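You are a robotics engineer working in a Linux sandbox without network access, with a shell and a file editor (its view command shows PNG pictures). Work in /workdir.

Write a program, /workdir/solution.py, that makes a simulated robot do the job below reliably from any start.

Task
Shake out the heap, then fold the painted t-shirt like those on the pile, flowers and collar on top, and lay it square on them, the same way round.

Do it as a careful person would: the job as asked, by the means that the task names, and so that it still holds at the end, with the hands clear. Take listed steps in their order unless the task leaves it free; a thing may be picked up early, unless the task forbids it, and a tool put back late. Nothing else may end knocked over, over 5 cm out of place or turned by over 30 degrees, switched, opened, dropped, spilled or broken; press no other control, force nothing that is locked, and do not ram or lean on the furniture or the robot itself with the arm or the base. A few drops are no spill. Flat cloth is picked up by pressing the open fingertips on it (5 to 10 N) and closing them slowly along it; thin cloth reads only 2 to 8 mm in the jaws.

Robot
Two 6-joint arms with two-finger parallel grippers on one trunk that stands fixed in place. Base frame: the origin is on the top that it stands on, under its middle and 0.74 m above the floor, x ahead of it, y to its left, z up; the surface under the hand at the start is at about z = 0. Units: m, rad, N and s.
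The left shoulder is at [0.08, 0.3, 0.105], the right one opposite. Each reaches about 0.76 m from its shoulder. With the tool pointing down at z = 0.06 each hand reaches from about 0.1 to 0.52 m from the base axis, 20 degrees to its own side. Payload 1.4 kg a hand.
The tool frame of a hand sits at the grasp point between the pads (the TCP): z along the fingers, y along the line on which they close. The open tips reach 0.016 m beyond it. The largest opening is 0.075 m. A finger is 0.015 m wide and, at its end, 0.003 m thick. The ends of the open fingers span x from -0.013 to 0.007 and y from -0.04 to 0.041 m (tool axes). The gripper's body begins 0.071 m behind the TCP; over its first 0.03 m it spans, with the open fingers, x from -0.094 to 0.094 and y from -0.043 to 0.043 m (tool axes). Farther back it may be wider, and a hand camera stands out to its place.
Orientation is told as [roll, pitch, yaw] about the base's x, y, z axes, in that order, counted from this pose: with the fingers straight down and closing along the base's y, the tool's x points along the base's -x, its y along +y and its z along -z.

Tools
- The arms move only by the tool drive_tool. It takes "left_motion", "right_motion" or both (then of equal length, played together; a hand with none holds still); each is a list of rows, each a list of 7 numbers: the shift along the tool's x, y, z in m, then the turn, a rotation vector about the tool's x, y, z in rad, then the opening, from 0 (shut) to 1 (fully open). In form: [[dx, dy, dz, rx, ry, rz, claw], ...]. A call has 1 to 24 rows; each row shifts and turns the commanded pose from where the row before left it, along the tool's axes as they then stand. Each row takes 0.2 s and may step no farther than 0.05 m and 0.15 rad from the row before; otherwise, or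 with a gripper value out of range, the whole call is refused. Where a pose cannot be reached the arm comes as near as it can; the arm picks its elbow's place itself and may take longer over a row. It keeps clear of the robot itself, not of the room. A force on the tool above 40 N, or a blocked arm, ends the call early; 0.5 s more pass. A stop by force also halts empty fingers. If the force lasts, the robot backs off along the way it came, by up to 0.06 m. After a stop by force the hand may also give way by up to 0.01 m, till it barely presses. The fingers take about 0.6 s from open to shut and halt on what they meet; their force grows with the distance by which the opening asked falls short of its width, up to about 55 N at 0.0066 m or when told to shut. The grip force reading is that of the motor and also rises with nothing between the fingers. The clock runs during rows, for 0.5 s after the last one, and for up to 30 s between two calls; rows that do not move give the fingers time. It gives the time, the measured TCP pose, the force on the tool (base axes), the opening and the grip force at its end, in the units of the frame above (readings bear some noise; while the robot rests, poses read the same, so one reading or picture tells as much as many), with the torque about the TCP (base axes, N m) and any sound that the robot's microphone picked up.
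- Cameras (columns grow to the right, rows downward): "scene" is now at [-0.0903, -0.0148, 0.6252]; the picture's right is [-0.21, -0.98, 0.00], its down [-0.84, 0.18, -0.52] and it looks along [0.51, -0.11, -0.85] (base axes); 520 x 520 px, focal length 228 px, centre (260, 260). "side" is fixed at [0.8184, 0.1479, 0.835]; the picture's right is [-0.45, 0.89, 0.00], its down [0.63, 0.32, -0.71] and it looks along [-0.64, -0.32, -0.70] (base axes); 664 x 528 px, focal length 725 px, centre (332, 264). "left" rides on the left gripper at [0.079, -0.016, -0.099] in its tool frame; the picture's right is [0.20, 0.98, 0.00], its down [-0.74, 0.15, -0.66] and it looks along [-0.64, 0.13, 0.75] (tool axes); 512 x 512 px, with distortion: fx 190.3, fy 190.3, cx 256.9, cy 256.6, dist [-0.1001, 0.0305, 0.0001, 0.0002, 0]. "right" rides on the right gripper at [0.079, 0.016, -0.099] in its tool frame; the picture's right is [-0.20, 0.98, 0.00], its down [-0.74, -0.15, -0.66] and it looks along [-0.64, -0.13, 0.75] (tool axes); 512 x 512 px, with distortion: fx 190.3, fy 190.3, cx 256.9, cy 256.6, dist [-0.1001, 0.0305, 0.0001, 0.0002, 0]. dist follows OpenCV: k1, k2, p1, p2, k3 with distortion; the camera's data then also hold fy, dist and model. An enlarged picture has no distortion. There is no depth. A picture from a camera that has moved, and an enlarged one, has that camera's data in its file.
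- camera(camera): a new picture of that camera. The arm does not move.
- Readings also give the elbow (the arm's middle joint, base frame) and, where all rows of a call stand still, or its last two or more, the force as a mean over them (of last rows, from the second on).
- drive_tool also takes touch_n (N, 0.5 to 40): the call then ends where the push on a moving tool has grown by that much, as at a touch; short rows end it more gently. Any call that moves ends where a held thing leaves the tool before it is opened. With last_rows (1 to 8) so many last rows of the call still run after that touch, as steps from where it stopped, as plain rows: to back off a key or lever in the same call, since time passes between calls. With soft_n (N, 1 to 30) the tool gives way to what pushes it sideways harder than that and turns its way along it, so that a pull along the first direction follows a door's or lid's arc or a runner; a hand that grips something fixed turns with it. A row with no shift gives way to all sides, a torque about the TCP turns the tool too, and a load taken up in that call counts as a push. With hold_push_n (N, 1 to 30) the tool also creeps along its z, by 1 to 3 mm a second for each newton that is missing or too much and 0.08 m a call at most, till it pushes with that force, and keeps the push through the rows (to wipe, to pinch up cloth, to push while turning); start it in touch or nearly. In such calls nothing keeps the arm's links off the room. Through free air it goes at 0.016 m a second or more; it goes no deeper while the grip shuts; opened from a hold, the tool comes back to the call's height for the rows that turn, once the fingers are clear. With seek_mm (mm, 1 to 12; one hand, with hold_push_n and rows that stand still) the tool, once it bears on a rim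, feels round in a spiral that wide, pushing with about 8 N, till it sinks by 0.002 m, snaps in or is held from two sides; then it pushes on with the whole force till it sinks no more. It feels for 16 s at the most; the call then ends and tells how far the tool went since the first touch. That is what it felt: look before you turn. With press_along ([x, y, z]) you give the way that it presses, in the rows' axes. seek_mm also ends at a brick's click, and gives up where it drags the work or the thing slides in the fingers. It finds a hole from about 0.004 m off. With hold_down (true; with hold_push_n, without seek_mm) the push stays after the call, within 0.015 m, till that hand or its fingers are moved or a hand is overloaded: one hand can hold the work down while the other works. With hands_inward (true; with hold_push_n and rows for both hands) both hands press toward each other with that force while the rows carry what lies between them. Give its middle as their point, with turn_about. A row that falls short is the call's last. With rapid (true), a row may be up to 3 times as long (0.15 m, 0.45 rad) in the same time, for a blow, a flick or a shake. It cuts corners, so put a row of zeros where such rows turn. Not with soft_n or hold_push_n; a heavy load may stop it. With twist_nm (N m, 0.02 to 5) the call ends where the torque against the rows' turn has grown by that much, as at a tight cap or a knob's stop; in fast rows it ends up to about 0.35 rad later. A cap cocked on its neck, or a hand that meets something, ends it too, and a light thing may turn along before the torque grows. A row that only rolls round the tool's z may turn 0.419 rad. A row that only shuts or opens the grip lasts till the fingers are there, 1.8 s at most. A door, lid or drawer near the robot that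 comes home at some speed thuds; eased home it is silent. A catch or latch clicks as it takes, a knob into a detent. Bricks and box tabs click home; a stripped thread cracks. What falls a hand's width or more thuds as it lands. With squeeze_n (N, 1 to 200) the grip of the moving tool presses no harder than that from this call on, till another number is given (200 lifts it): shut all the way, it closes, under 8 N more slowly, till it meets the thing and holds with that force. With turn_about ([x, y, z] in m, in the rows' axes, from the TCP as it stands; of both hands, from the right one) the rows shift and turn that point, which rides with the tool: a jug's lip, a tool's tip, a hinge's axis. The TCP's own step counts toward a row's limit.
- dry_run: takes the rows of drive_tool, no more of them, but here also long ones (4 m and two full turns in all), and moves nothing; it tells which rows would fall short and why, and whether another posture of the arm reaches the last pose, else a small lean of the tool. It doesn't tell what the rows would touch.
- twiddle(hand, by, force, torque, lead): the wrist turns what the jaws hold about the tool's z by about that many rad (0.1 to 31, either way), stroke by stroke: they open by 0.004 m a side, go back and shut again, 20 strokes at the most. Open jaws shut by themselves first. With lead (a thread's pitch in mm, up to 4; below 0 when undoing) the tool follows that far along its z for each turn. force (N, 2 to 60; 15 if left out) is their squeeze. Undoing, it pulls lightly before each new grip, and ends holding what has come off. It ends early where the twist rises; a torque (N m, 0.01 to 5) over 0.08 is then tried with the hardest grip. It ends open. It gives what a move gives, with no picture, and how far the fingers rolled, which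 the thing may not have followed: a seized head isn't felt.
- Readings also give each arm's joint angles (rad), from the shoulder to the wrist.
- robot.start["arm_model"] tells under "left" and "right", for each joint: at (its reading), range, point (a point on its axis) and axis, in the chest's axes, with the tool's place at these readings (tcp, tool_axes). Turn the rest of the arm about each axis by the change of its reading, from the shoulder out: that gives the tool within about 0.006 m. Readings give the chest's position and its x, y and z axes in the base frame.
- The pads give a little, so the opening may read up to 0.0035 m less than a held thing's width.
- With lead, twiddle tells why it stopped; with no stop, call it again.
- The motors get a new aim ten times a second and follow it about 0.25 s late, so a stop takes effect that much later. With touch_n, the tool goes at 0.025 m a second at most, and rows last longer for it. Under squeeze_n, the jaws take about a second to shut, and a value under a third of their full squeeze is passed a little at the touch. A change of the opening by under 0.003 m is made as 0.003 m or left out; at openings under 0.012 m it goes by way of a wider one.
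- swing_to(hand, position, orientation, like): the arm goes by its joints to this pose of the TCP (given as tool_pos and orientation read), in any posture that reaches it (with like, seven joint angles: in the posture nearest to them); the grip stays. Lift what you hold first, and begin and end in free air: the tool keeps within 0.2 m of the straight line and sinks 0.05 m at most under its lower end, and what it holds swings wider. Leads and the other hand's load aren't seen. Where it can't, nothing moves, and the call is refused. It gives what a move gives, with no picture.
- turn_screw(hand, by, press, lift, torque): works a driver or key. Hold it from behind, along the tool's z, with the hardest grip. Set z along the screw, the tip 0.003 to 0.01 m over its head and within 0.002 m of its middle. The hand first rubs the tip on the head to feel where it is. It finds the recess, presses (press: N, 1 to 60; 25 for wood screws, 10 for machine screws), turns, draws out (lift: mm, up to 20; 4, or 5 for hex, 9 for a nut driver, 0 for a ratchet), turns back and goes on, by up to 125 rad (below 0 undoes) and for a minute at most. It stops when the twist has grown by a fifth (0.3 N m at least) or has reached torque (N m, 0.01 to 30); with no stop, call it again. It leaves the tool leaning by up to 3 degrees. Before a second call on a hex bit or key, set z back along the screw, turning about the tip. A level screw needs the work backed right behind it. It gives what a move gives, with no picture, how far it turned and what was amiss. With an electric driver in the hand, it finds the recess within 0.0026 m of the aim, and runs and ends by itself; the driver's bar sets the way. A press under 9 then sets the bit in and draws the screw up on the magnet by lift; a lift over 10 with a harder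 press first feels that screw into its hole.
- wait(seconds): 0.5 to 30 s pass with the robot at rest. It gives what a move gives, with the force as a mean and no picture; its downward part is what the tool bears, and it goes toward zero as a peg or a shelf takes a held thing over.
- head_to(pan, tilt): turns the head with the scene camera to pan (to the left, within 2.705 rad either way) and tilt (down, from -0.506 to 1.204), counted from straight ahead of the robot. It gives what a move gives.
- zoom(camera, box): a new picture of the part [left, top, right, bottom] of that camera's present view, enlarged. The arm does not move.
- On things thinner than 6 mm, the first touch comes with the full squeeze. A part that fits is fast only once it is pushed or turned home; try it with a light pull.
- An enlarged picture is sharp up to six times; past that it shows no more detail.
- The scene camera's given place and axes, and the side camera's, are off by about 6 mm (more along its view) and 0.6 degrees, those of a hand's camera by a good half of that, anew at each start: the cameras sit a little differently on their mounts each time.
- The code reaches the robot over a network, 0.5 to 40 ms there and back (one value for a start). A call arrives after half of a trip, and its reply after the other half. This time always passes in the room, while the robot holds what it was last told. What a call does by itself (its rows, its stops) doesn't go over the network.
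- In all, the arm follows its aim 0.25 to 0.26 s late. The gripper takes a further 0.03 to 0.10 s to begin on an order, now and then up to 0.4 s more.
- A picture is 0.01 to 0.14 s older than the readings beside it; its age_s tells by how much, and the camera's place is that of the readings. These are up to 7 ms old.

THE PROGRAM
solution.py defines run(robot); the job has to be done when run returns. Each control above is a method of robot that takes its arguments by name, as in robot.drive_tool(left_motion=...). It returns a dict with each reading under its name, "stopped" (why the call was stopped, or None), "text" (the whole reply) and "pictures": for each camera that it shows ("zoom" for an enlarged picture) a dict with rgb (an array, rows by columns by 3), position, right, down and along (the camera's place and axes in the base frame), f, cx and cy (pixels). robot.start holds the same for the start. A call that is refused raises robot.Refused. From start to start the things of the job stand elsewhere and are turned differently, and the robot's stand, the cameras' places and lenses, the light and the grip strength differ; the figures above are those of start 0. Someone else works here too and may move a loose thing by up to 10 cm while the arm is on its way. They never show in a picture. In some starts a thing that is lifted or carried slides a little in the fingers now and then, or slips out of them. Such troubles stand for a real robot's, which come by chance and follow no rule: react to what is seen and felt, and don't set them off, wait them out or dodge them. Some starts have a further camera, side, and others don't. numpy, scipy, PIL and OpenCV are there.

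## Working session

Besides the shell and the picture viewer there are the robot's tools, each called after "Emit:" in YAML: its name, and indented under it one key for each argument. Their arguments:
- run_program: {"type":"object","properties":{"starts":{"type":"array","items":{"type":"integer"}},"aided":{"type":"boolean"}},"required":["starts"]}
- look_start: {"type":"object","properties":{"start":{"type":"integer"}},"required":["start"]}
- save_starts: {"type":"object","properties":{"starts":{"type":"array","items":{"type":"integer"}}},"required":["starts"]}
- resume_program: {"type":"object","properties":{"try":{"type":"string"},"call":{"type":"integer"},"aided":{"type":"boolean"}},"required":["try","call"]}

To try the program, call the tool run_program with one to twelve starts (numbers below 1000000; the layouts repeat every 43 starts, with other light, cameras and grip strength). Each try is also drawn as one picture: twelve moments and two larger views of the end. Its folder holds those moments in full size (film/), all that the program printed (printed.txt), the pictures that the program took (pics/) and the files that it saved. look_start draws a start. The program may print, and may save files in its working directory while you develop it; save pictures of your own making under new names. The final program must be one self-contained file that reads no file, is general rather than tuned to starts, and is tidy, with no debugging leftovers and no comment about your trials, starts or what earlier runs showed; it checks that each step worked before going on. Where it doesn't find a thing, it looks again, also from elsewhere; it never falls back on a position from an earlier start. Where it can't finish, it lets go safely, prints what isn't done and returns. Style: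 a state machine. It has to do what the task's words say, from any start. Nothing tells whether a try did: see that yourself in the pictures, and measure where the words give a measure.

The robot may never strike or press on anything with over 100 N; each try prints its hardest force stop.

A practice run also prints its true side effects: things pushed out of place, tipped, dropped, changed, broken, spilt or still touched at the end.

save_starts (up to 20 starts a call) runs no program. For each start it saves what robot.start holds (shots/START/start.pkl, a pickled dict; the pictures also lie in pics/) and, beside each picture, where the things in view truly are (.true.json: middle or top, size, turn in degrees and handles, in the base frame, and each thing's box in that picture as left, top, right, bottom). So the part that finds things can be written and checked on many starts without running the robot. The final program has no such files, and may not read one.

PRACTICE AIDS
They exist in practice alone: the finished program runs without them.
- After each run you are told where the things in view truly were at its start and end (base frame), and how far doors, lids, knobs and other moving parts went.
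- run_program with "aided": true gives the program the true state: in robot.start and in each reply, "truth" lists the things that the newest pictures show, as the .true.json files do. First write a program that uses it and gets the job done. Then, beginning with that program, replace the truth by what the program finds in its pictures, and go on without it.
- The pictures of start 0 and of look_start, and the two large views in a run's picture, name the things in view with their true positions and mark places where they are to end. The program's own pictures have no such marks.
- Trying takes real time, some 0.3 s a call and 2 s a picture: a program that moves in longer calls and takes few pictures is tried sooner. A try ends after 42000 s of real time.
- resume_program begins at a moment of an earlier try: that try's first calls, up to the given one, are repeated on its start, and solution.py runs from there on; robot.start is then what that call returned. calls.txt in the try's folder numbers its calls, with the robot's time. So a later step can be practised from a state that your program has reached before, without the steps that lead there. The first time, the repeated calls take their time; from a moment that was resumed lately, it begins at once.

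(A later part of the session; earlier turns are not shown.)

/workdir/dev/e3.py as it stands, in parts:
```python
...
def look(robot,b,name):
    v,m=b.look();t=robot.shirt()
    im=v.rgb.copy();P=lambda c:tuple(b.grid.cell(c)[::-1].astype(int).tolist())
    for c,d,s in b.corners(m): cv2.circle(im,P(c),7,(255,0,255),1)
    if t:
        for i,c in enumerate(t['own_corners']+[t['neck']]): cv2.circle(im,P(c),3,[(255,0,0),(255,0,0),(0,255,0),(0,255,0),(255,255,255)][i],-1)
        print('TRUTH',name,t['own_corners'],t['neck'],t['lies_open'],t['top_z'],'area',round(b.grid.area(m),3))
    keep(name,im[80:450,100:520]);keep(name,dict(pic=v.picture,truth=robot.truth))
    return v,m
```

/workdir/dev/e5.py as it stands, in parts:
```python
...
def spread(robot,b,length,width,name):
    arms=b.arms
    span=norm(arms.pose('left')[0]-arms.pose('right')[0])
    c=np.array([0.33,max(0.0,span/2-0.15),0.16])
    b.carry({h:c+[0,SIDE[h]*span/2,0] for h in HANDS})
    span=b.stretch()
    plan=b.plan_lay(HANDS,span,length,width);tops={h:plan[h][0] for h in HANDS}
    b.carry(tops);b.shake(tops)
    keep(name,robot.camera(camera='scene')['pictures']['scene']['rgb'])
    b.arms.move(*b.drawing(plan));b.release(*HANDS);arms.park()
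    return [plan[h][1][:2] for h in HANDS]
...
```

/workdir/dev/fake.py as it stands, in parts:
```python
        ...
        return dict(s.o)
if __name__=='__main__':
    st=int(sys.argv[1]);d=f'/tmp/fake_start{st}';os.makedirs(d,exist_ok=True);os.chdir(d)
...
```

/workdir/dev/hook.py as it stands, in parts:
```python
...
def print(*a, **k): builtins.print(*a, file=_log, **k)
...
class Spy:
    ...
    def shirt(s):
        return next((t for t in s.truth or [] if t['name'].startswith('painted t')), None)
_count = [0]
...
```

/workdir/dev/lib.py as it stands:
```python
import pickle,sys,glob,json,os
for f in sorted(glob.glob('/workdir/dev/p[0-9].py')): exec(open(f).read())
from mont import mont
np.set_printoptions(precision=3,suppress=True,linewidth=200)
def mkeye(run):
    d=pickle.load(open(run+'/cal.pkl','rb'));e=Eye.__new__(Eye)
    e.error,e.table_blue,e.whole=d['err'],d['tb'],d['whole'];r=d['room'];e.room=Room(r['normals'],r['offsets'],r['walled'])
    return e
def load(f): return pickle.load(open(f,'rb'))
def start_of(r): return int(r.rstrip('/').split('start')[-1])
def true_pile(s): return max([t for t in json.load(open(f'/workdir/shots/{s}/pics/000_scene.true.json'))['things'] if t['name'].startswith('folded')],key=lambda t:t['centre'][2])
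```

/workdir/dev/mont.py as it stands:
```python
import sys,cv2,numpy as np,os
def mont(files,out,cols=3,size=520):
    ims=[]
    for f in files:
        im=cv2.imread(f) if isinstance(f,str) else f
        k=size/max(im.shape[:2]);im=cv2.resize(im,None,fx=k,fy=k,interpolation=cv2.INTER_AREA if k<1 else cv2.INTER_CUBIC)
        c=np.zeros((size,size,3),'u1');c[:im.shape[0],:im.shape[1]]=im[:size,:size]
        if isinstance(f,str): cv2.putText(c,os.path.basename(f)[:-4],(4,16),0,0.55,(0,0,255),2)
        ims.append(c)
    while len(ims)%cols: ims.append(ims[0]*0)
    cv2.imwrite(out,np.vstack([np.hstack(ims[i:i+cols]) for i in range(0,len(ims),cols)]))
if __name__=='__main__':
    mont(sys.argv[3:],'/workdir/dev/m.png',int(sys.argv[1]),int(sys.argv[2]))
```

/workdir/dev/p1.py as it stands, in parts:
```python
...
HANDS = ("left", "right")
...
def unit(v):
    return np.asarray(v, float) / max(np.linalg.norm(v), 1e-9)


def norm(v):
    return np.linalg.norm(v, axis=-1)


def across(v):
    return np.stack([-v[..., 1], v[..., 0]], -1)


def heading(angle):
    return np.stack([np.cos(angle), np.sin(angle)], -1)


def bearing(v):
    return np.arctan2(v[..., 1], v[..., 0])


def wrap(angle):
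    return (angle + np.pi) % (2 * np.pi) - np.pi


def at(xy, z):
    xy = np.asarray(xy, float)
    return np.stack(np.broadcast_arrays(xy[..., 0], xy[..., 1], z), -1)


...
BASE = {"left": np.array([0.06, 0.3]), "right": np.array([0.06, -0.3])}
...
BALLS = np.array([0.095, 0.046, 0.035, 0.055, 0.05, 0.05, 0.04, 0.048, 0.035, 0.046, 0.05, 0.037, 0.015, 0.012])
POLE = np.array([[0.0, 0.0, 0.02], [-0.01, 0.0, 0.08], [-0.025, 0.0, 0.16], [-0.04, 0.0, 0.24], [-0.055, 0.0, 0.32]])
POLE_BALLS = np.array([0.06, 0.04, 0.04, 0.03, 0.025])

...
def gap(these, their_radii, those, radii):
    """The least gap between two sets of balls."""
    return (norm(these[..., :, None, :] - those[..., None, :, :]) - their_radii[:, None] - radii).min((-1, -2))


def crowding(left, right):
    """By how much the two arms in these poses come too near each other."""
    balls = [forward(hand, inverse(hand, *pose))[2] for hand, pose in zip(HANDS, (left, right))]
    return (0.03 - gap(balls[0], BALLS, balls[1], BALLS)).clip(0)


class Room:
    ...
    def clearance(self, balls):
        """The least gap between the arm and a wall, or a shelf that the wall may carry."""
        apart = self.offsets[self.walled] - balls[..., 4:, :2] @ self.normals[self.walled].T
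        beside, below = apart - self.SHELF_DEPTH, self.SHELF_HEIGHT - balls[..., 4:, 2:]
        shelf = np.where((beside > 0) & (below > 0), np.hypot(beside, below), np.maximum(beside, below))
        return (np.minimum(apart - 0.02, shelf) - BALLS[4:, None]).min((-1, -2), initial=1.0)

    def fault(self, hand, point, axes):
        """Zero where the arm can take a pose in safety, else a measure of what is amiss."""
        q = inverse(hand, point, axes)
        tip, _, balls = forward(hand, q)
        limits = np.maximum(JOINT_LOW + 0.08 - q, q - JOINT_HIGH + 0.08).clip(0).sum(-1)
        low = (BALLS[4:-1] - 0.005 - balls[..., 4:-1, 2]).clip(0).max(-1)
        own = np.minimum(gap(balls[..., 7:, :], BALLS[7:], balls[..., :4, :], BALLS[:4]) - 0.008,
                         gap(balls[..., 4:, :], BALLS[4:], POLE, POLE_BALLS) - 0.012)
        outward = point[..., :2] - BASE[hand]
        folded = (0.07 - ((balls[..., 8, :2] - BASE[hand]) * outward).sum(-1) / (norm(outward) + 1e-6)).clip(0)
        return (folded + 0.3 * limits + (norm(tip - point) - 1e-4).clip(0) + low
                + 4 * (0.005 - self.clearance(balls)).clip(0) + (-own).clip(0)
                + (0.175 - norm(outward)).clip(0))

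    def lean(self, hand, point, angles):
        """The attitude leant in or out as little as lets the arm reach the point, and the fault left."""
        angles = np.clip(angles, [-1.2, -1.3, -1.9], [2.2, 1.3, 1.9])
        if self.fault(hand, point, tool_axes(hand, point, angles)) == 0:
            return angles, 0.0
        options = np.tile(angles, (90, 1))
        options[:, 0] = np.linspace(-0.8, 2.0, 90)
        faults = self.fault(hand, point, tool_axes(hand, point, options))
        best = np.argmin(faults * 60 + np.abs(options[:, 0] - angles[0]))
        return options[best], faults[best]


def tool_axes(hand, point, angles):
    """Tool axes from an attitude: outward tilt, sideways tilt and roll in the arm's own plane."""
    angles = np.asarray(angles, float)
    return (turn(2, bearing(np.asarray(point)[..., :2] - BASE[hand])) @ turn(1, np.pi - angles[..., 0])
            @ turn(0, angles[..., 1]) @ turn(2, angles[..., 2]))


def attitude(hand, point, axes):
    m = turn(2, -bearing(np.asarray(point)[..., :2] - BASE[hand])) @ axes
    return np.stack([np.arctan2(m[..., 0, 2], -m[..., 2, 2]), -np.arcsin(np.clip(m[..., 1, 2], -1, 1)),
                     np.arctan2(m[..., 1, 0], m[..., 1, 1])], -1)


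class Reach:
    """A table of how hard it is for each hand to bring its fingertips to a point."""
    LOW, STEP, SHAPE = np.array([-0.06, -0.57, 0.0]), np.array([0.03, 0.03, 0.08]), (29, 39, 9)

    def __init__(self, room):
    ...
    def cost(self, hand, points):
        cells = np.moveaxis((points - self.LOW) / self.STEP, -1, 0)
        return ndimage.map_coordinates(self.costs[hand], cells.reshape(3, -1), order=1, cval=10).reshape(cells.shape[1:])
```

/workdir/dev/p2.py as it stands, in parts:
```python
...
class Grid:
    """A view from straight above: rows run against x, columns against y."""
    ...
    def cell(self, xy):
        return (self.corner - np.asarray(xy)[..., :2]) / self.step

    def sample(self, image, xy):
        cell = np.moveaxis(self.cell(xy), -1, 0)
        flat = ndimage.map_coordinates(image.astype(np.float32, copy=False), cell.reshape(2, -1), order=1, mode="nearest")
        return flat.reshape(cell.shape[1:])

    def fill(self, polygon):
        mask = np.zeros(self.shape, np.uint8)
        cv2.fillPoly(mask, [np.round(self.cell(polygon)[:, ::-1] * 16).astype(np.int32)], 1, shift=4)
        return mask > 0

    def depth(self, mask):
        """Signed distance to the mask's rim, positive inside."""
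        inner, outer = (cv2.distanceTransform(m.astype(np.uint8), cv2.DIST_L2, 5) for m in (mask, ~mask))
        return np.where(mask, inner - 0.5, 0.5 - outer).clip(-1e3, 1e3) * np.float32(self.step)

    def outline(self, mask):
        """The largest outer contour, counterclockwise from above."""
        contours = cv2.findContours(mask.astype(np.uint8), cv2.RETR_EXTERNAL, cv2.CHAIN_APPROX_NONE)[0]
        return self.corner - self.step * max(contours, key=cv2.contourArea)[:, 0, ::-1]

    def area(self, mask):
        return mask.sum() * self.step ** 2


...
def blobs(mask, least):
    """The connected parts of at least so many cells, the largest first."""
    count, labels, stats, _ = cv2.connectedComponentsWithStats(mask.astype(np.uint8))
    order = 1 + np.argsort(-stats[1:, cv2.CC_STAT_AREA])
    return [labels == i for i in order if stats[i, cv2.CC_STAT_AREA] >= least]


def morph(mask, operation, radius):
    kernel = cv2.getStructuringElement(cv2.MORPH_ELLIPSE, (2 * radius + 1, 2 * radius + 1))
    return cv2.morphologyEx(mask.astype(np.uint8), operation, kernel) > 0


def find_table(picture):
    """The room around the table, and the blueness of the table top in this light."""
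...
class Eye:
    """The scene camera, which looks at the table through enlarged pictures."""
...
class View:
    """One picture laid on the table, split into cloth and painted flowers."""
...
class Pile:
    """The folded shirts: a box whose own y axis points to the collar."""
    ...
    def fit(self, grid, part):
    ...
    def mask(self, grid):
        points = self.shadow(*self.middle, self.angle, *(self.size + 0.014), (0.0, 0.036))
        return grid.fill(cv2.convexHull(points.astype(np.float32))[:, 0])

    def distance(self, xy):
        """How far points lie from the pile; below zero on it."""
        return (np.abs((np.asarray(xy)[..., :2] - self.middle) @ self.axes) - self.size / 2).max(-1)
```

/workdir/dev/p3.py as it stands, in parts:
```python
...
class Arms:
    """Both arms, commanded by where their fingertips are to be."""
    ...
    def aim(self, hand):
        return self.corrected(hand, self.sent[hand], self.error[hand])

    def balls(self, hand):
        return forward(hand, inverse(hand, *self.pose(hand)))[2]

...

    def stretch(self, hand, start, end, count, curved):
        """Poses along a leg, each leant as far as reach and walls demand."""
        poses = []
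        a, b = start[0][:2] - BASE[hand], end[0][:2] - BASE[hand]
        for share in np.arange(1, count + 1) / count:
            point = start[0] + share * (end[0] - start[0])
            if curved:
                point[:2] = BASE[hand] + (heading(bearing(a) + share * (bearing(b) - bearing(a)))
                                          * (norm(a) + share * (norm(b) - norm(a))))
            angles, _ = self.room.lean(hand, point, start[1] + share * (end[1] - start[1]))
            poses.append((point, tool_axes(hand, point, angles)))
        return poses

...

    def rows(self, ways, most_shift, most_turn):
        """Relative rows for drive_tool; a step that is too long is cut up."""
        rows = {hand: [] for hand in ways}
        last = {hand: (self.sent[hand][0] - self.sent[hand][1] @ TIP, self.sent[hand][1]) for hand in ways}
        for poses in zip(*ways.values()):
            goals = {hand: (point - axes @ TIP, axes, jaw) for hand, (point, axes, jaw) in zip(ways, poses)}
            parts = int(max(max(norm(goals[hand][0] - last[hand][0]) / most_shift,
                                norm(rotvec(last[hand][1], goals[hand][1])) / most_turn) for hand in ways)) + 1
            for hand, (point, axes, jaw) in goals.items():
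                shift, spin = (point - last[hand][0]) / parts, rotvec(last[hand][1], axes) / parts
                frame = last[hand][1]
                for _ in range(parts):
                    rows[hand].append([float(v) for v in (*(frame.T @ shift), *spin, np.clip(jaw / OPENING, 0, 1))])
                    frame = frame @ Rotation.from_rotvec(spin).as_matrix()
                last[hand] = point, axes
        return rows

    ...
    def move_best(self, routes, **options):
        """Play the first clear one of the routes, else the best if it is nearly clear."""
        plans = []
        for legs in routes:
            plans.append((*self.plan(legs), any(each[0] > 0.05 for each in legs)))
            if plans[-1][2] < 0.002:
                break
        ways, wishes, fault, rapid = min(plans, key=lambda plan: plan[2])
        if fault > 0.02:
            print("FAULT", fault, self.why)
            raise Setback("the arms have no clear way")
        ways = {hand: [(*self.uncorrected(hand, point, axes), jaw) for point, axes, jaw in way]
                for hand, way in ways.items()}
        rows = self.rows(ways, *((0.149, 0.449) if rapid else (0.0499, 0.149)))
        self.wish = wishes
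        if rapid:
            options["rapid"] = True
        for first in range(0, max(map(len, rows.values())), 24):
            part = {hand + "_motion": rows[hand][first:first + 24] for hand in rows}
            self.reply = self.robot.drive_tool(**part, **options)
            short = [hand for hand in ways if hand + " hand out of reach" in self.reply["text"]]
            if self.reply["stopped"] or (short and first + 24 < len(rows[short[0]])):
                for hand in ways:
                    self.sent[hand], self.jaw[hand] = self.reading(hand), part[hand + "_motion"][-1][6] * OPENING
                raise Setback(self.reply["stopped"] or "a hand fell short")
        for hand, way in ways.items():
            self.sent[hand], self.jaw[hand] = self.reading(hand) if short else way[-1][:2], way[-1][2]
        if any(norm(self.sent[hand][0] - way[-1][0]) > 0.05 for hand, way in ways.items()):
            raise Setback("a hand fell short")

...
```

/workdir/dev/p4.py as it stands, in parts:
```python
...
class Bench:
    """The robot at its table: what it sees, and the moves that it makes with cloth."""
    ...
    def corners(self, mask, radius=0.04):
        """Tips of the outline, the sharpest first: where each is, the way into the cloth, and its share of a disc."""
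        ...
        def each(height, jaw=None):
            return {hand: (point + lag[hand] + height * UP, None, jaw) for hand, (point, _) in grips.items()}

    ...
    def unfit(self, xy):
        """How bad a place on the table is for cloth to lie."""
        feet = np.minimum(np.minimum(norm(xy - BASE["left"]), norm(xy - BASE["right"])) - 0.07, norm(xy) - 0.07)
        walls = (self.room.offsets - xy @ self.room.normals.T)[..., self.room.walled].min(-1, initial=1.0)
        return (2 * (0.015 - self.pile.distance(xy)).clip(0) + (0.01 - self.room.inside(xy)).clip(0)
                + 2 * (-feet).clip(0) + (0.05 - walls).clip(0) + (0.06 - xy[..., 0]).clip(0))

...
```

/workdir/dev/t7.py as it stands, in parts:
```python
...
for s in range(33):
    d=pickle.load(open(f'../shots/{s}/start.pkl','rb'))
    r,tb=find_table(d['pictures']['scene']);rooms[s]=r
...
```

View /workdir/dev/m.png

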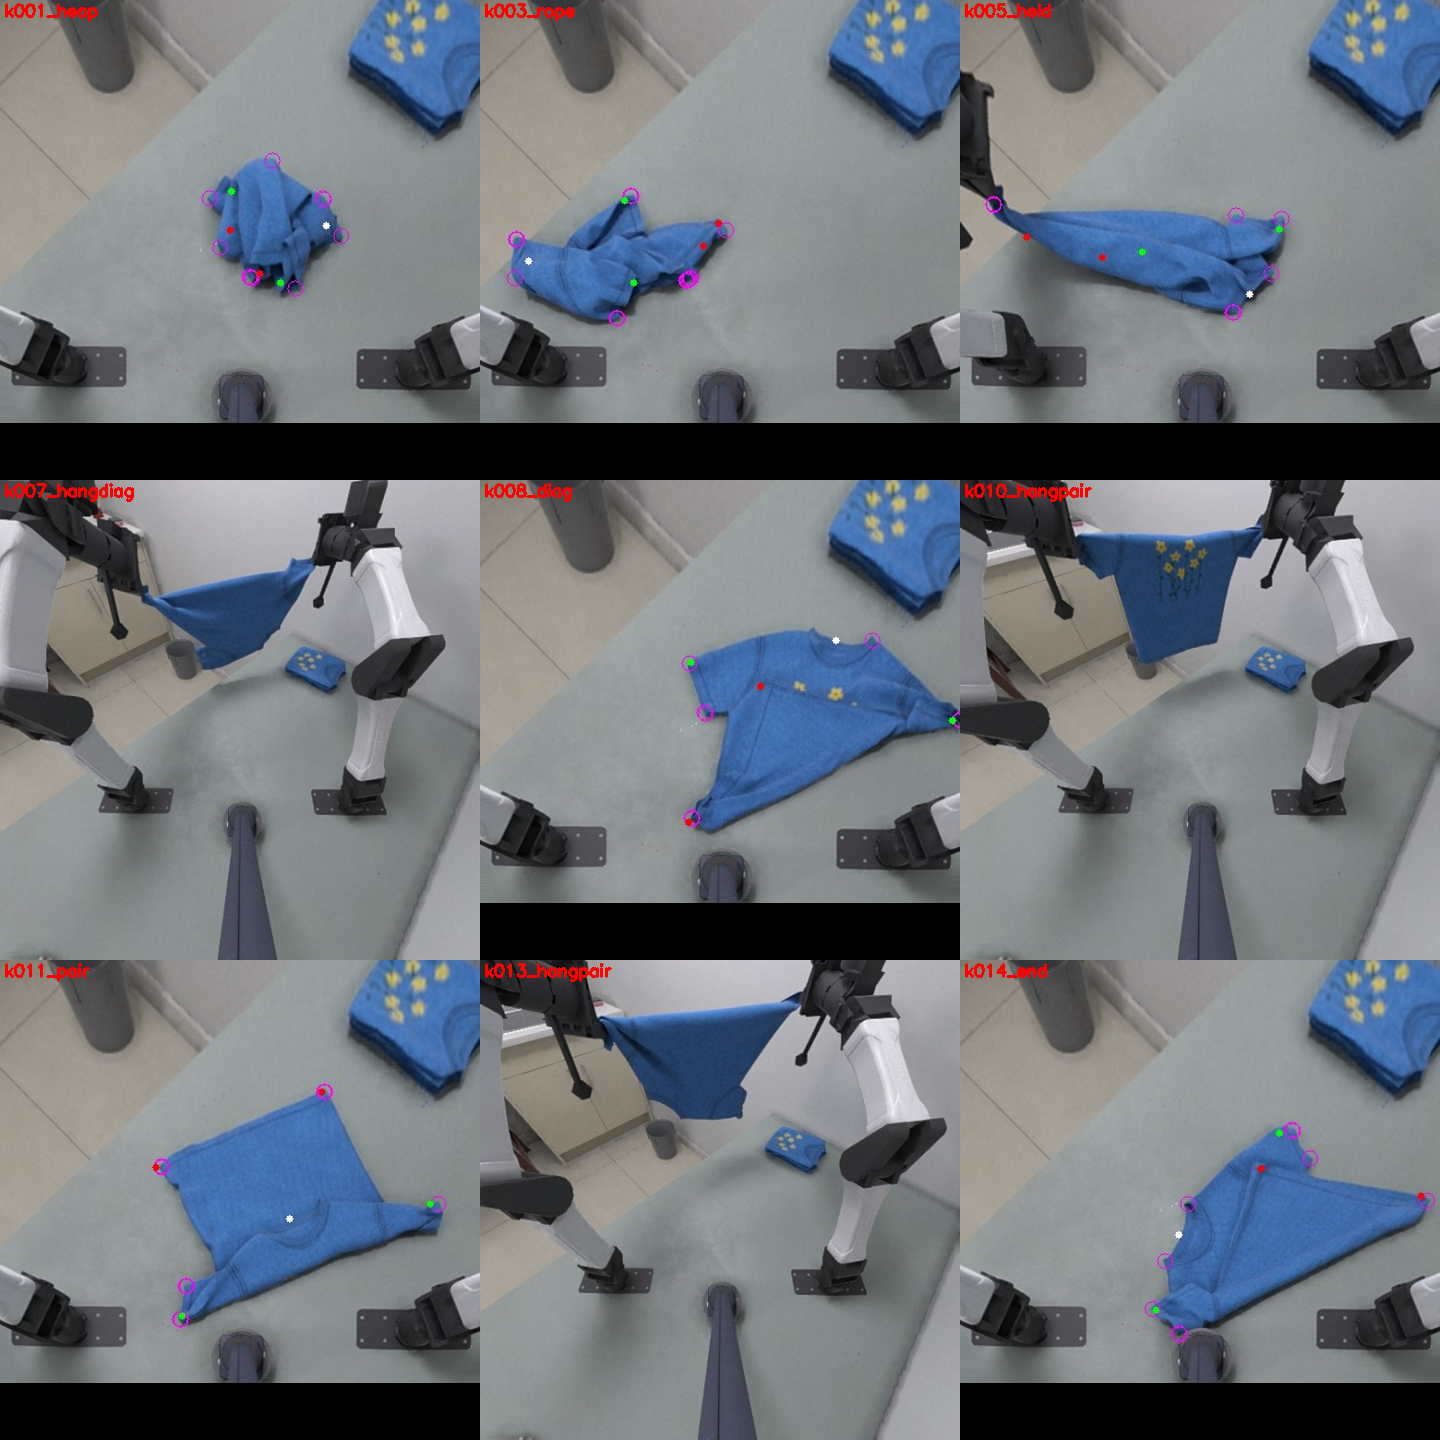

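```bash
cd /workdir/dev && cat > p2b.txt <<'EOF'


class Lie:
    """How the shirt lies: its flat pattern, placed on the table and folded over along one line at most.

    The pattern's x runs across the shirt and its y from the hem up to the collar.
    """
    SPOTS = {"nape": (0.0, -0.015), "neck": (0.054, 0.0), "shoulder": (0.145, -0.032), "cuff": (0.25, -0.1),
             "undercuff": (0.2, -0.185), "armpit": (0.16, -0.165), "hem": (0.16, -0.43)}
    OUTLINE = np.array([*SPOTS.values(), *[(-x, y) for x, y in SPOTS.values()][:0:-1]])
    GRID = Grid((-0.5, 0.5), (-0.7, 0.3), 0.004)
    DEPTH = GRID.depth(GRID.fill(OUTLINE)) - 0.002
    RIM = GRID.outline(DEPTH > 0)[::6]

    def __init__(self, grid, mask, corners):
        rim = grid.outline(mask)
        self.rim = rim[np.linspace(0, len(rim) - 1, 90).astype(int)]
        self.grid, self.depth = grid, grid.depth(mask)
        hull = cv2.approxPolyDP(cv2.convexHull(rim.astype(np.float32)), 0.008, True)[:, 0]
        edges = np.roll(hull, -1, 0) - hull
        lines = [(bearing(-across(e)), (rim @ unit(-across(e))).max() - 0.004) for e in edges[np.argsort(-norm(edges))[:4]]]
        guesses = []
        for point, inward, _ in corners[:6]:
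            for i in (3, 4, 6, -3, -4, -6):
                before, tip, after = self.OUTLINE[[i - 1, i, i + 1]]
                angle = bearing(inward) - bearing(unit(before - tip) + unit(after - tip))
                guesses += [(*(point - spun(tip, angle)), angle, *line) for line in [(0.0, 2.0), *lines]]
        fits = np.array(guesses or [(*rim[0], 0.0, 0.0, 2.0)])
        for count in (len(fits), len(fits), 60, 60, 20, 20, 20, 8, 8, 8, 8, 8):
            gaps = self.gaps(fits[:count, None] + 0.003 * np.eye(6, 5, -1))
            slopes = (gaps[:, 1:] - gaps[:, :1]) / 0.003
            weighted = slopes / (1 + (gaps[:, :1] / (0.03 if count > 20 else 0.008)) ** 2)
            fits = fits[:count] - np.linalg.solve(weighted @ slopes.swapaxes(1, 2) + np.diag([0.3, 0.3, 0.02, 0.02, 0.3]),
                                                  weighted @ gaps[:, 0, :, None])[..., 0]
            misfits = np.abs(self.gaps(fits)).clip(0, 0.04).mean(-1)
            fits = fits[np.argsort(misfits)]
        self.fit, self.misfit = fits[0], misfits.min()

    @staticmethod
    def beyond(fit, xy):
        """How far points of the table lie beyond the fold, and their mirror images."""
        normal = heading(fit[..., 3:4])
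        over = (xy * normal).sum(-1) - fit[..., 4:5]
        return over, xy - 2 * over[..., None] * normal

    @classmethod
    def placed(cls, fit, points):
        """Where points of the pattern lie on the table."""
        xy = spun(points, fit[..., 2:3]) + fit[..., None, :2]
        over, mirrored = cls.beyond(fit, xy)
        return np.where(over[..., None] > 0, mirrored, xy)

    @classmethod
    def within(cls, fit, xy):
        """How deep points of the table lie in the unfolded pattern."""
        return cls.GRID.sample(cls.DEPTH, spun(xy - fit[..., None, :2], -fit[..., 2:3]))

    def gaps(self, fit):
        """How far the seen outline is from the model's, and the model's rim outside the seen cloth."""
        over, mirrored = self.beyond(fit, self.rim)
        inside = np.minimum(np.maximum(self.within(fit, self.rim), self.within(fit, mirrored)), -over)
        return np.concatenate([inside, self.grid.sample(self.depth, self.placed(fit, self.RIM)).clip(None, 0)], -1)
EOF
python3 - <<'EOF'
s=open('p1.py').read()
s=s.replace('''def wrap(angle):''','''def spun(v, angle):
    return v * np.cos(angle)[..., None] + across(v) * np.sin(angle)[..., None]


def wrap(angle):''')
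open('p1.py','w').write(s)
s=open('p2.py').read()
open('p2.py','w').write(s+open('p2b.txt').read())
EOF
rm p2b.txt
cat > t14.py <<'EOF'
exec(open('lib.py').read())
import time
def views(pats):
    for pat in pats:
      for f in sorted(glob.glob(pat)):
        d=load(f)
        if not isinstance(d,dict) or 'pic' not in d: continue
        run=os.path.dirname(f)
        try: e=mkeye(run)
        except Exception: continue
        b=Bench.__new__(Bench);b.eye=e;b.room=e.room;b.grid=e.GRID
        v=View(e,d['pic'])
        try: b.pile=Pile(e,View(e,load(sorted(glob.glob(run+'/k*.pkl'))[0])['pic']))
        except Exception as x: continue
        m=blobs(morph(v.cloth&(b.room.inside(b.grid.xy)>-0.15)&~b.pile.mask(b.grid),cv2.MORPH_OPEN,2),1500)
        if m: yield f,d,b,v,m[0]
def drawlie(im,g,lie):
    P=lambda c:np.round(g.cell(c)[...,::-1]).astype(np.int32)
    for p in P(lie.placed(lie.fit,lie.RIM)): cv2.circle(im,tuple(p.tolist()),1,(255,255,0),-1)
    for k,c in(('hem',(255,0,0)),('cuff',(0,255,0))):
        for p in P(lie.placed(lie.fit,np.array(lie.SPOTS[k])*[[1,1],[-1,1]])): cv2.circle(im,tuple(p.tolist()),7,c,1)
if __name__=='__main__':
  ims=[]
  for f,d,b,v,m in views(sys.argv[1:]):
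    if b.grid.area(m)<0.06: continue
    t0=time.time();lie=Lie(b.grid,m,b.corners(m));dt=time.time()-t0
    im=v.rgb.copy();drawlie(im,b.grid,lie)
    t=next((t for t in d['truth'] or [] if t['name'].startswith('painted t')),None)
    if t:
        for i,c in enumerate(t['own_corners']): cv2.circle(im,tuple(b.grid.cell(c)[::-1].astype(int).tolist()),3,[(255,0,0),(0,255,0)][i//2],-1)
    im=im[80:450,110:530,::-1].copy()
    cv2.putText(im,f'{f[8:-4].replace("_start"," s")} {lie.misfit*1000:.1f} a{b.grid.area(m):.3f}',(3,14),0,0.5,(0,0,200),2);ims.append(im)
  print(len(ims),dt);mont(ims,'m.png',4,370)
EOF
python3 t14.py '../runs/01[0-3]*/k*.pkl'
```

```text
8 0.07890558242797852
```

View /workdir/dev/m.png

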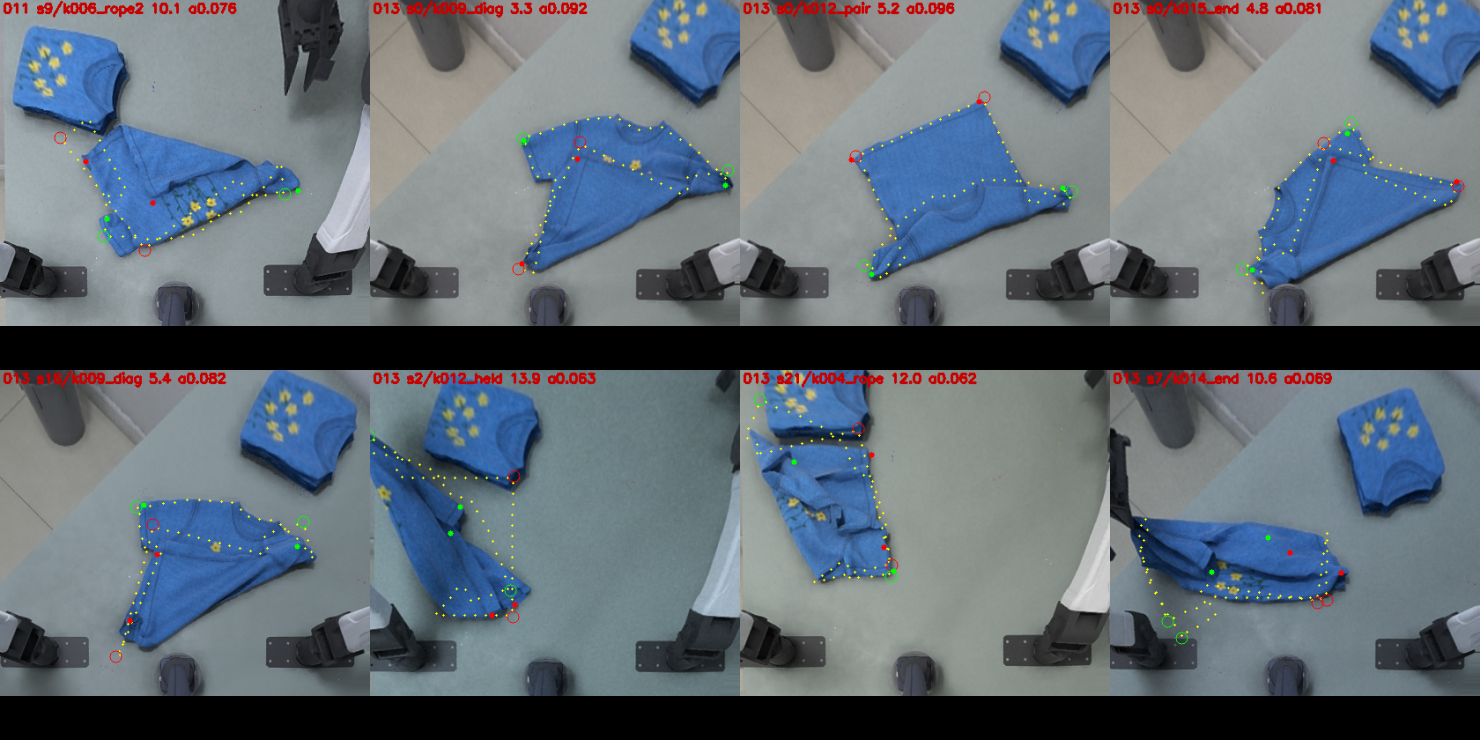

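```bash
cd /workdir/dev && cp p3.py old_p3.txt && cp p4.py old_p4.txt && python3 - <<'EOF'
s=open('p1.py').read()
s=s.replace("POLE_BALLS = np.array([0.06, 0.04, 0.04, 0.03, 0.025])","POLE_BALLS = np.array([0.085, 0.065, 0.055, 0.04, 0.035])")
s=s.replace('''        own = np.minimum(gap(balls[..., 7:, :], BALLS[7:], balls[..., :4, :], BALLS[:4]) - 0.008,
                         gap(balls[..., 4:, :], BALLS[4:], POLE, POLE_BALLS) - 0.012)''','''        own = np.minimum(gap(balls[..., 7:, :], BALLS[7:], balls[..., :4, :], BALLS[:4]) - 0.015,
                         gap(balls[..., 4:, :], BALLS[4:], POLE, POLE_BALLS) - 0.005)''')
s=s.replace('''                + 4 * (0.005 - self.clearance(balls)).clip(0) + (-own).clip(0)
                + (0.175 - norm(outward)).clip(0))''','''                + 1.5 * (0.025 - self.clearance(balls)).clip(0) + (-own).clip(0) + (0.13 - norm(outward)).clip(0))''')
s=s.replace('''        angles = np.clip(angles, [-1.2, -1.3, -1.9], [2.2, 1.3, 1.9])
        if self.fault(hand, point, tool_axes(hand, point, angles)) == 0:
            return angles, 0.0
        options = np.tile(angles, (90, 1))
        options[:, 0] = np.linspace(-0.8, 2.0, 90)
        faults = self.fault(hand, point, tool_axes(hand, point, options))
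        best = np.argmin(faults * 60 + np.abs(options[:, 0] - angles[0]))
        return options[best], faults[best]
''','''        angles = np.clip(angles, [-1.2, -1.3, -1.9], [2.2, 1.3, 1.9])
        if self.fault(hand, point, tool_axes(hand, point, angles)) == 0:
            return angles, 0.0
        options = np.tile(angles, (90, 1))
        options[:, 0] = np.linspace(-0.8, 2.0, 90)
        faults = self.fault(hand, point, tool_axes(hand, point, options))
        best = np.argmin(faults * 200 + np.abs(options[:, 0] - angles[0]))
        return options[best], faults[best]

    def lean_along(self, hand, points, angles):
        """The attitudes along a way, leant smoothly in or out where reach and walls demand it."""
        if self.fault(hand, points, tool_axes(hand, points, angles))[1:].max() < 1e-3:
            return angles
        leans = np.arange(-18, 19) * 0.06
        options = angles[:, None] + leans[:, None] * [1, 0, 0]
        costs = 200 * self.fault(hand, points[:, None], tool_axes(hand, points[:, None], options)) + np.abs(leans)
        costs[0, leans != 0] = np.inf
        costs[-1] *= 20
        change = np.abs(leans[:, None] - leans)
        change = np.where(change < 0.13, 10 * change ** 2, np.inf)
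        for i in range(1, len(costs)):
            costs[i] += (costs[i - 1] + change).min(1)
        picks = [costs[-1].argmin()]
        for row in costs[-2::-1]:
            picks.append((row + change[picks[-1]]).argmin())
        return options[np.arange(len(points)), picks[::-1]]
''')
open('p1.py','w').write(s)

s=open('p3.py').read()
a=s.index('    def stretch(self, hand, start');b=s.index('    def rows(self, ways')
s=s[:a]+'''    def trace(self, legs):
        """Each hand's way in small steps of point, attitude and jaw; its last wish for axes; where the legs end."""
        ways = {}
        for hand in HANDS:
            point, axes = self.aim(hand)
            ways[hand] = [np.r_[point, attitude(hand, point, axes), self.jaw[hand]]]
        wishes, marks = dict(self.wish), [0]
        for _, _, curved, goals in legs:
            ends = {hand: way[-1].copy() for hand, way in ways.items()}
            for hand, (point, wish, jaw) in goals.items():
                end = ends[hand]
                end[:3], end[6] = end[:3] if point is None else point, end[6] if jaw is None else jaw
                if point is not None or wish is not None:
                    wishes[hand] = wishes[hand] if wish is None else wish
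                    angles = attitude(hand, end[:3], wishes[hand])
                    if wish is None:
                        angles[2] = end[5] + wrap(angles[2] - end[5])
                    end[3:6] = self.room.lean(hand, end[:3], angles)[0]
            count = 1 + int(max(max(norm((ends[hand] - way[-1])[:3]) / 0.02, norm((ends[hand] - way[-1])[3:6]) / 0.12)
                                for hand, way in ways.items()))
            for hand, way in ways.items():
                steps = np.linspace(way[-1], ends[hand], count + 1)
                if curved:
                    outward = steps[[0, -1], :2] - BASE[hand]
                    swing, radius = np.linspace(*np.c_[bearing(outward), norm(outward)], count + 1).T
                    steps[:, :2] = BASE[hand] + radius[:, None] * heading(swing)
                way.extend(steps[1:])
            marks.append(marks[-1] + count)
        return {hand: np.array(way) for hand, way in ways.items()}, wishes, marks

    def plan(self, legs, unchecked=0):
        """The poses of each moving hand row by row, the last wishes for axes, and the worst fault on the way."""
        ways, wishes, marks = self.trace(legs)
        moving = [hand for hand in HANDS if any(hand in each[-1] for each in legs)]
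        for hand in moving:
            ways[hand][:, 3:6] = self.room.lean_along(hand, ways[hand][:, :3], ways[hand][:, 3:6])
        poses = {hand: (way[:, :3], tool_axes(hand, way[:, :3], way[:, 3:6])) for hand, way in ways.items()}
        faults = [self.room.fault(hand, *poses[hand]) for hand in moving] + [crowding(poses["left"], poses["right"])]
        shifts = np.max([norm(np.diff(points, axis=0)) for points, _ in poses.values()], 0)
        turns = np.max([Rotation.from_matrix(axes[:-1].swapaxes(1, 2) @ axes[1:]).magnitude() for _, axes in poses.values()], 0)
        grace = (1.3 - np.r_[0, np.cumsum(shifts)] / 0.2).clip(0, 1)
        fault = max((each - each[0] * grace)[marks[unchecked]:].max() for each in faults)
        stations = []
        for (step, count, _, _), first, last in zip(legs, marks, marks[1:]):
            times = np.maximum(np.maximum(shifts / step, turns / (0.3 if step > 0.05 else 0.14))[first:last], 1e-6)
            times = np.r_[0, np.cumsum(times)]
            count = max(count, int(np.ceil(times[-1] - 0.03)))
            stations += list(np.interp(np.linspace(0, times[-1], count + 1)[1:], times, np.arange(first, last + 1)))
        rows = {hand: np.array([np.interp(stations, np.arange(len(column)), column) for column in ways[hand].T]).T for hand in moving}
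        return ({hand: [(row[:3], tool_axes(hand, row[:3], row[3:6]), row[6]) for row in rows[hand]] for hand in moving},
                wishes, fault)

'''+s[b:]
s=s.replace('''            print("FAULT", fault, self.why)\n''','')
open('p3.py','w').write(s)
EOF
cat > t15.py <<'EOF'
exec(open('lib.py').read())
import time
class Stub: pass
def world(s):
    st=load(f'../shots/{s}/start.pkl');r=Stub();r.start=st
    room,_=find_table(st['pictures']['scene'])
    t=true_pile(s);p=Pile.__new__(Pile);p.middle=np.array(t['centre'][:2]);p.size=np.array([0.189,0.229]);p.angle=np.radians(t['turn'] if 'turn' in t else t['turn_deg'])
    b=Bench.__new__(Bench);b.room=room;b.grid=Eye.GRID;b.arms=Arms(r,room);b.pile=p
    return b,t
if __name__=='__main__':
  for s in range(33):
    b,t=world(s)
    o=np.argsort(bearing(b.room.normals))
    print(s,b.pile.middle,np.degrees(b.pile.angle).round(),[(int(np.degrees(bearing(b.room.normals[k]))),round(b.room.offsets[k],2),'W' if b.room.walled[k] else '') for k in o if b.room.normals[k,0]>-0.5].__repr__().replace('np.float64',''),[round(float(b.room.clearance(b.arms.balls(h))),3) for h in HANDS])
  print(t)
EOF
python3 t15.py
```

```text
Traceback (most recent call last):
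  File "/workdir/dev/t15.py", line 12, in <module>
    b,t=world(s)
        ~~~~~^^^
  File "/workdir/dev/t15.py", line 7, in world
    t=true_pile(s);p=Pile.__new__(Pile);p.middle=np.array(t['centre'][:2]);p.size=np.array([0.189,0.229]);p.angle=np.radians(t['turn'] if 'turn' in t else t['turn_deg'])
                                                                                                                                                           ~^^^^^^^^^^^^
KeyError: 'turn_deg'
```

```bash
cd /workdir/dev && python3 -c "
exec(open('lib.py').read());print(true_pile(0))"; cat t10.py
```

```text
{'name': 'folded blue t-shirt', 'centre': [0.589, -0.306, 0.031], 'size': [0.189, 0.229, 0.021], 'yaw': 146.0, 'tilt': 0, 'foot_top_z': [0.021, 0.042], 'box': [267, 161, 328, 204]}
from lib import *
ims=[]
for r in sorted(glob.glob('../runs/011_*')):
    e=mkeye(r);d=load(r+'/k002_heap.pkl');v=View(e,d['pic']);p=Pile(e,v)
    t=true_pile(start_of(r))
    print(r,[round(p.fit(v.grid,q)[0]*1000,1) for q in blobs(v.cloth,5000)],(p.middle-t['centre'][:2])*1000,round(np.degrees(wrap(p.angle-np.radians(t['yaw']))),1),p.size,p.flowers.mean(0),len(v.flowers))
    im=v.rgb[...,::-1].copy()
    for m,c in((v.cloth,(0,0,255)),(v.yellow,(0,0,0)),(p.mask(v.grid),(0,255,0))):
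        cv2.drawContours(im,cv2.findContours(m.astype('u1'),0,1)[0],-1,c,1)
    ims.append(im[30:430,100:560])
mont(ims,'m.png',3,460)
```

```bash
cd /workdir/dev && sed -i "s/t\['turn'\] if 'turn' in t else t\['turn_deg'\]/t['yaw']/; /^  print(t)/d" t15.py && python3 t15.py
```

```text
0 [ 0.589 -0.306] 146.0 [(-45, (0.82), 'W'), (44, (0.44), '')] [0.547, 0.142]
1 [ 0.513 -0.234] 154.0 [(-44, (0.76), 'W'), (45, (0.44), '')] [0.483, 0.086]
2 [0.542 0.139] 162.0 [(-90, (0.45), 'W'), (0, (0.76), 'W'), (90, (0.4), '')] [0.172, 0.012]
3 [0.558 0.186] 147.0 [(-89, (0.46), 'W'), (1, (0.76), 'W'), (91, (0.38), '')] [0.16, 0.013]
4 [0.537 0.2  ] -168.0 [(-90, (0.44), 'W'), (0, (0.76), 'W'), (90, (0.39), '')] [0.166, 0.007]
5 [0.59  0.162] -172.0 [(-89, (0.44), 'W'), (0, (0.74), 'W'), (90, (0.38), '')] [0.144, 0.008]
6 [0.52  0.153] -153.0 [(-88, (0.44), 'W'), (1, (0.78), 'W'), (91, (0.4), '')] [0.18, 0.007]
7 [ 0.487 -0.223] 110.0 [(-44, (0.78), 'W'), (45, (0.44), '')] [0.506, 0.109]
8 [0.56  0.184] -155.0 [(-89, (0.44), 'W'), (0, (0.76), 'W'), (90, (0.4), '')] [0.167, 0.008]
9 [0.496 0.227] 166.0 [(-88, (0.43), 'W'), (1, (0.76), 'W'), (91, (0.4), '')] [0.157, 0.001]
10 [0.519 0.132] -150.0 [(-89, (0.44), 'W'), (0, (0.75), 'W'), (90, (0.4), '')] [0.152, 0.004]
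11 [0.38  0.403] -131.0 [(-45, (0.6), 'W'), (44, (0.81), 'W')] [0.141, 0.03]
12 [0.568 0.194] -147.0 [(-89, (0.44), 'W'), (1, (0.74), 'W'), (91, (0.4), '')] [0.135, 0.005]
13 [0.378 0.366] -151.0 [(-45, (0.62), 'W'), (45, (0.71), 'W')] [0.058, 0.029]
14 [0.561 0.135] -172.0 [(-90, (0.44), 'W'), (0, (0.74), 'W'), (90, (0.4), '')] [0.149, 0.007]
15 [ 0.512 -0.183] 121.0 [(-44, (0.74), 'W'), (45, (0.43), '')] [0.471, 0.079]
16 [ 0.535 -0.264] 153.0 [(-44, (0.76), 'W'), (46, (0.44), '')] [0.485, 0.095]
17 [ 0.49  -0.306] 134.0 [(-44, (0.74), 'W'), (46, (0.4), '')] [0.461, 0.074]
18 [ 0.604 -0.247] 135.0 [(-44, (0.76), 'W'), (46, (0.45), '')] [0.486, 0.095]
19 [ 0.511 -0.262] 145.0 [(-44, (0.82), 'W'), (45, (0.44), '')] [0.548, 0.149]
20 [ 0.506 -0.16 ] 131.0 [(-45, (0.7), 'W'), (45, (0.4), '')] [0.427, 0.043]
21 [0.613 0.212] -176.0 [(-89, (0.45), 'W'), (1, (0.79), 'W'), (91, (0.4), '')] [0.187, 0.01]
22 [0.578 0.167] 159.0 [(-90, (0.46), 'W'), (0, (0.76), 'W'), (90, (0.38), '')] [0.17, 0.015]
23 [ 0.534 -0.173] 129.0 [(-45, (0.76), 'W'), (45, (0.44), '')] [0.496, 0.096]
24 [0.544 0.156] -167.0 [(-89, (0.42), 'W'), (1, (0.74), 'W'), (91, (0.4), '')] [0.146, 0.001]
25 [0.564 0.126] -161.0 [(-88, (0.44), 'W'), (1, (0.77), 'W'), (91, (0.4), '')] [0.167, 0.006]
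26 [0.549 0.212] 178.0 [(-88, (0.44), 'W'), (1, (0.74), 'W'), (91, (0.38), '')] [0.139, 0.006]
27 [0.559 0.175] -165.0 [(-90, (0.44), 'W'), (0, (0.74), 'W'), (90, (0.4), '')] [0.148, 0.005]
28 [0.52  0.212] -173.0 [(-89, (0.44), 'W'), (0, (0.76), 'W'), (90, (0.4), '')] [0.157, 0.004]
29 [0.548 0.177] 161.0 [(-89, (0.46), 'W'), (0, (0.79), 'W'), (90, (0.4), '')] [0.194, 0.013]
30 [0.509 0.221] -160.0 [(-89, (0.46), 'W'), (1, (0.76), 'W'), (91, (0.4), '')] [0.159, 0.012]
31 [0.524 0.187] 147.0 [(-89, (0.45), 'W'), (0, (0.76), 'W'), (90, (0.4), '')] [0.166, 0.011]
32 [ 0.612 -0.22 ] 126.0 [(-44, (0.76), 'W'), (45, (0.44), '')] [0.485, 0.091]
```

```bash
cd /workdir/dev && cat > t16.py <<'EOF'
from t15 import *
def study(b,top,hold,half):
    x,y,an=(a.ravel() for a in np.meshgrid(np.arange(0.15,0.56,0.015),np.arange(-0.25,0.25,0.015),np.radians(np.arange(-70,71,5))))
    c=np.c_[x,y];way=heading(an);be=across(way)*top
    W=lambda u,v:c-u*way+(0.215-v)*be
    H,C=('left','right') if top<0 else ('right','left')
    R=lambda h,u,v,z:b.reach.cost(h,at(W(u,v),z))
    parts={}
    if hold=='cuff':
        parts['high']=np.maximum(R(H,-0.25,0.40,0.42),R(C,-0.25,0.08,0.44))
        parts['mid']=np.maximum(R(H,-0.05,0.41,0.22),R(C,-0.05,0.09,0.27))
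        parts['low']=np.maximum(R(H,0.145,0.415,0.03),R(C,0.15,0.1,0.1))
    else:
        parts['high']=np.maximum(R(H,-0.25,0.415,0.42),R(C,-0.25,0.045,0.42))
        parts['mid']=np.maximum(R(H,-0.05,0.415,0.22),R(C,-0.05,0.045,0.22))
        parts['low']=np.maximum(R(H,0.14,0.415,0.03),R(C,0.13,0.045,0.03))
    parts['B']=np.maximum(R(H,-0.145,0.415,0),R(C,-0.235,0.105,0))
    parts['cloth']=20*sum(b.unfit(W(u,v)) for u,v in((0.12,0),(0.12,0.2),(0.14,0.43),(-0.17,0.44),(-0.17,0.3),(-0.21,0.185),(-0.26,0.1),(-0.15,0.02),(0,0),(0,0.44)))
    if half: parts['half']=np.min([np.maximum(R(h,0,0.41,0),R(h,0,0.02,0)) for h in HANDS],0)
    tot=sum(parts.values());i=tot.argmin()
    return f'{c[i]} {np.degrees(an[i]):4.0f} {tot[i]:.2f} '+' '.join(f'{k}{v[i]:.1f}' for k,v in parts.items() if v[i]>0.05)
for s in (2,6,9,10,24,25,0,7,15,17,20,11,13):
    b,t=world(s);b.reach=Reach(b.room)
    for top in(-1,1): print(s,top,'cuff',study(b,top,'cuff',1),'| sh',study(b,top,'sh',1))
EOF
python3 t16.py
```

```text
2 -1 cuff [ 0.3   -0.145]   40 1.56 high0.1 mid0.6 low0.5 B0.3 cloth0.1 | sh [ 0.285 -0.025]   20 1.22 high0.4 mid0.3 low0.3 B0.3
2 1 cuff [ 0.3   -0.085]   50 0.60 low0.2 B0.3 | sh [ 0.3   -0.085]   50 0.79 high0.2 low0.2 B0.3
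6 -1 cuff [ 0.3  -0.13]   45 2.11 mid1.0 low0.6 B0.3 cloth0.2 | sh [ 0.315 -0.115]   55 1.83 mid0.4 low0.3 B0.6 cloth0.4
6 1 cuff [ 0.3   -0.085]   55 0.92 mid0.2 low0.3 B0.3 cloth0.1 | sh [ 0.315 -0.1  ]   55 0.91 mid0.1 low0.4 B0.3 cloth0.1
9 -1 cuff [ 0.345 -0.07 ]   55 2.66 mid0.9 low0.7 B1.0 | sh [ 0.315 -0.07 ]   55 1.64 high0.1 mid0.4 low0.5 B0.6
9 1 cuff [0.27 0.02]   50 1.51 high0.1 mid0.1 low0.1 B0.4 cloth0.9 | sh [ 0.3  -0.07]   55 1.77 high0.2 mid0.7 low0.5 B0.3 cloth0.1
10 -1 cuff [ 0.3  -0.13]   45 2.54 high0.4 mid1.0 low0.6 B0.3 cloth0.2 | sh [ 0.33 -0.13]   60 3.17 high0.1 mid0.3 low0.6 B0.6 cloth1.6
10 1 cuff [ 0.3   -0.085]   55 1.22 mid0.3 low0.4 B0.3 cloth0.2 | sh [ 0.3 -0.1]   60 1.45 high0.2 mid0.3 low0.5 B0.3 cloth0.1
24 -1 cuff [ 0.3   -0.115]   45 3.71 high0.3 mid1.7 low0.9 B0.4 cloth0.4 | sh [ 0.3  -0.04]   25 3.44 high0.9 mid1.2 low0.6 B0.4 cloth0.3
24 1 cuff [0.27 0.02]   50 1.35 high0.1 mid0.1 low0.1 B0.4 cloth0.6 | sh [ 0.3  -0.07]   55 2.33 high0.4 mid0.9 low0.5 B0.3 cloth0.3
25 -1 cuff [ 0.3  -0.13]   45 2.11 mid1.0 low0.6 B0.3 cloth0.2 | sh [ 0.285 -0.01 ]   20 2.23 high0.7 mid0.4 low0.3 B0.3 cloth0.5 half0.1
25 1 cuff [0.285 0.02 ]   40 0.49 low0.1 B0.2 cloth0.1 | sh [ 0.315 -0.1  ]   55 1.02 high0.2 mid0.1 low0.4 B0.3
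0 -1 cuff [ 0.3  -0.07]   15 0.49 low0.2 B0.3 | sh [ 0.3  -0.07]   15 0.32 B0.3
0 1 cuff [ 0.285 -0.07 ]   35 0.00  | sh [ 0.3  -0.13]   50 0.18 low0.1 B0.1
7 -1 cuff [ 0.375 -0.175]   45 0.62 B0.6 | sh [ 0.39  -0.205]   50 0.62 B0.6
7 1 cuff [ 0.345 -0.205]   60 0.60 low0.2 B0.3 cloth0.1 | sh [ 0.345 -0.205]   60 0.63 low0.2 B0.3 cloth0.1
15 -1 cuff [ 0.405 -0.16 ]   35 1.08 B1.0 | sh [ 0.39 -0.19]   65 1.26 low0.2 B0.6 cloth0.2 half0.2
15 1 cuff [ 0.36  -0.175]   65 1.07 low0.2 B0.5 cloth0.3 | sh [ 0.36  -0.175]   65 1.05 low0.2 B0.5 cloth0.3
17 -1 cuff [ 0.255 -0.04 ]    5 0.71 low0.1 cloth0.6 | sh [ 0.255 -0.04 ]   15 1.06 low0.8 cloth0.3
17 1 cuff [ 0.27  -0.055]   35 0.91 low0.1 cloth0.8 | sh [ 0.3  -0.04]   25 1.63 low0.3 cloth1.4
20 -1 cuff [ 0.375 -0.145]   35 1.75 high0.3 B0.6 cloth0.7 half0.1 | sh [ 0.33  -0.175]   50 2.22 B0.3 cloth1.9
20 1 cuff [ 0.345 -0.16 ]   70 1.41 low0.3 B0.4 cloth0.7 | sh [ 0.345 -0.16 ]   70 1.39 low0.2 B0.4 cloth0.7
11 -1 cuff [0.285 0.05 ]  -35 0.05 B0.1 | sh [0.285 0.08 ]  -15 0.61 high0.1 low0.3 cloth0.2
11 1 cuff [0.255 0.05 ]   10 0.03  | sh [0.285 0.02 ]   30 0.30 high0.1 low0.1 half0.1
13 -1 cuff [0.285 0.035]  -30 0.06  | sh [ 0.33  -0.085]   50 0.73 low0.1 B0.6
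13 1 cuff [0.285 0.005]   30 0.01  | sh [ 0.315 -0.07 ]   55 0.35 low0.1 B0.3
```

```bash
cd /workdir/dev && cat > t17.py <<'EOF'
from t15 import *
ims=[]
g=Grid((-0.05,0.8),(-0.5,0.5),0.004)
for s in(10,20):
  b,t=world(s);b.reach=Reach(b.room)
  for z in(0,0.1,0.2,0.3,0.42):
    im=np.full(g.shape+(3,),255,'u1');im[b.room.inside(g.xy)<0]=190
    l,r=(b.reach.cost(h,at(g.xy,z)) for h in HANDS)
    im[...,0]=np.where(l<0.5,im[...,0]*0.6,im[...,0]);im[...,2]=np.where(r<0.5,im[...,2]*0.6,im[...,2])
    im[np.abs(b.pile.distance(g.xy))<0.003]=0
    for x in np.arange(0,0.8,0.1):
        for y in np.arange(-0.4,0.5,0.1): cv2.circle(im,tuple(g.cell([x,y])[::-1].astype(int).tolist()),1,(0,0,0),-1)
    for p in([0,0],*BASE.values()): cv2.circle(im,tuple(g.cell(p)[::-1].astype(int).tolist()),10,(0,0,0),1)
    cv2.putText(im,f'{s} z{z}',(3,14),0,0.5,(0,0,200),1);ims.append(im)
mont(ims,'m.png',5,300)
EOF
python3 t17.py
```

```text
(no output)
```

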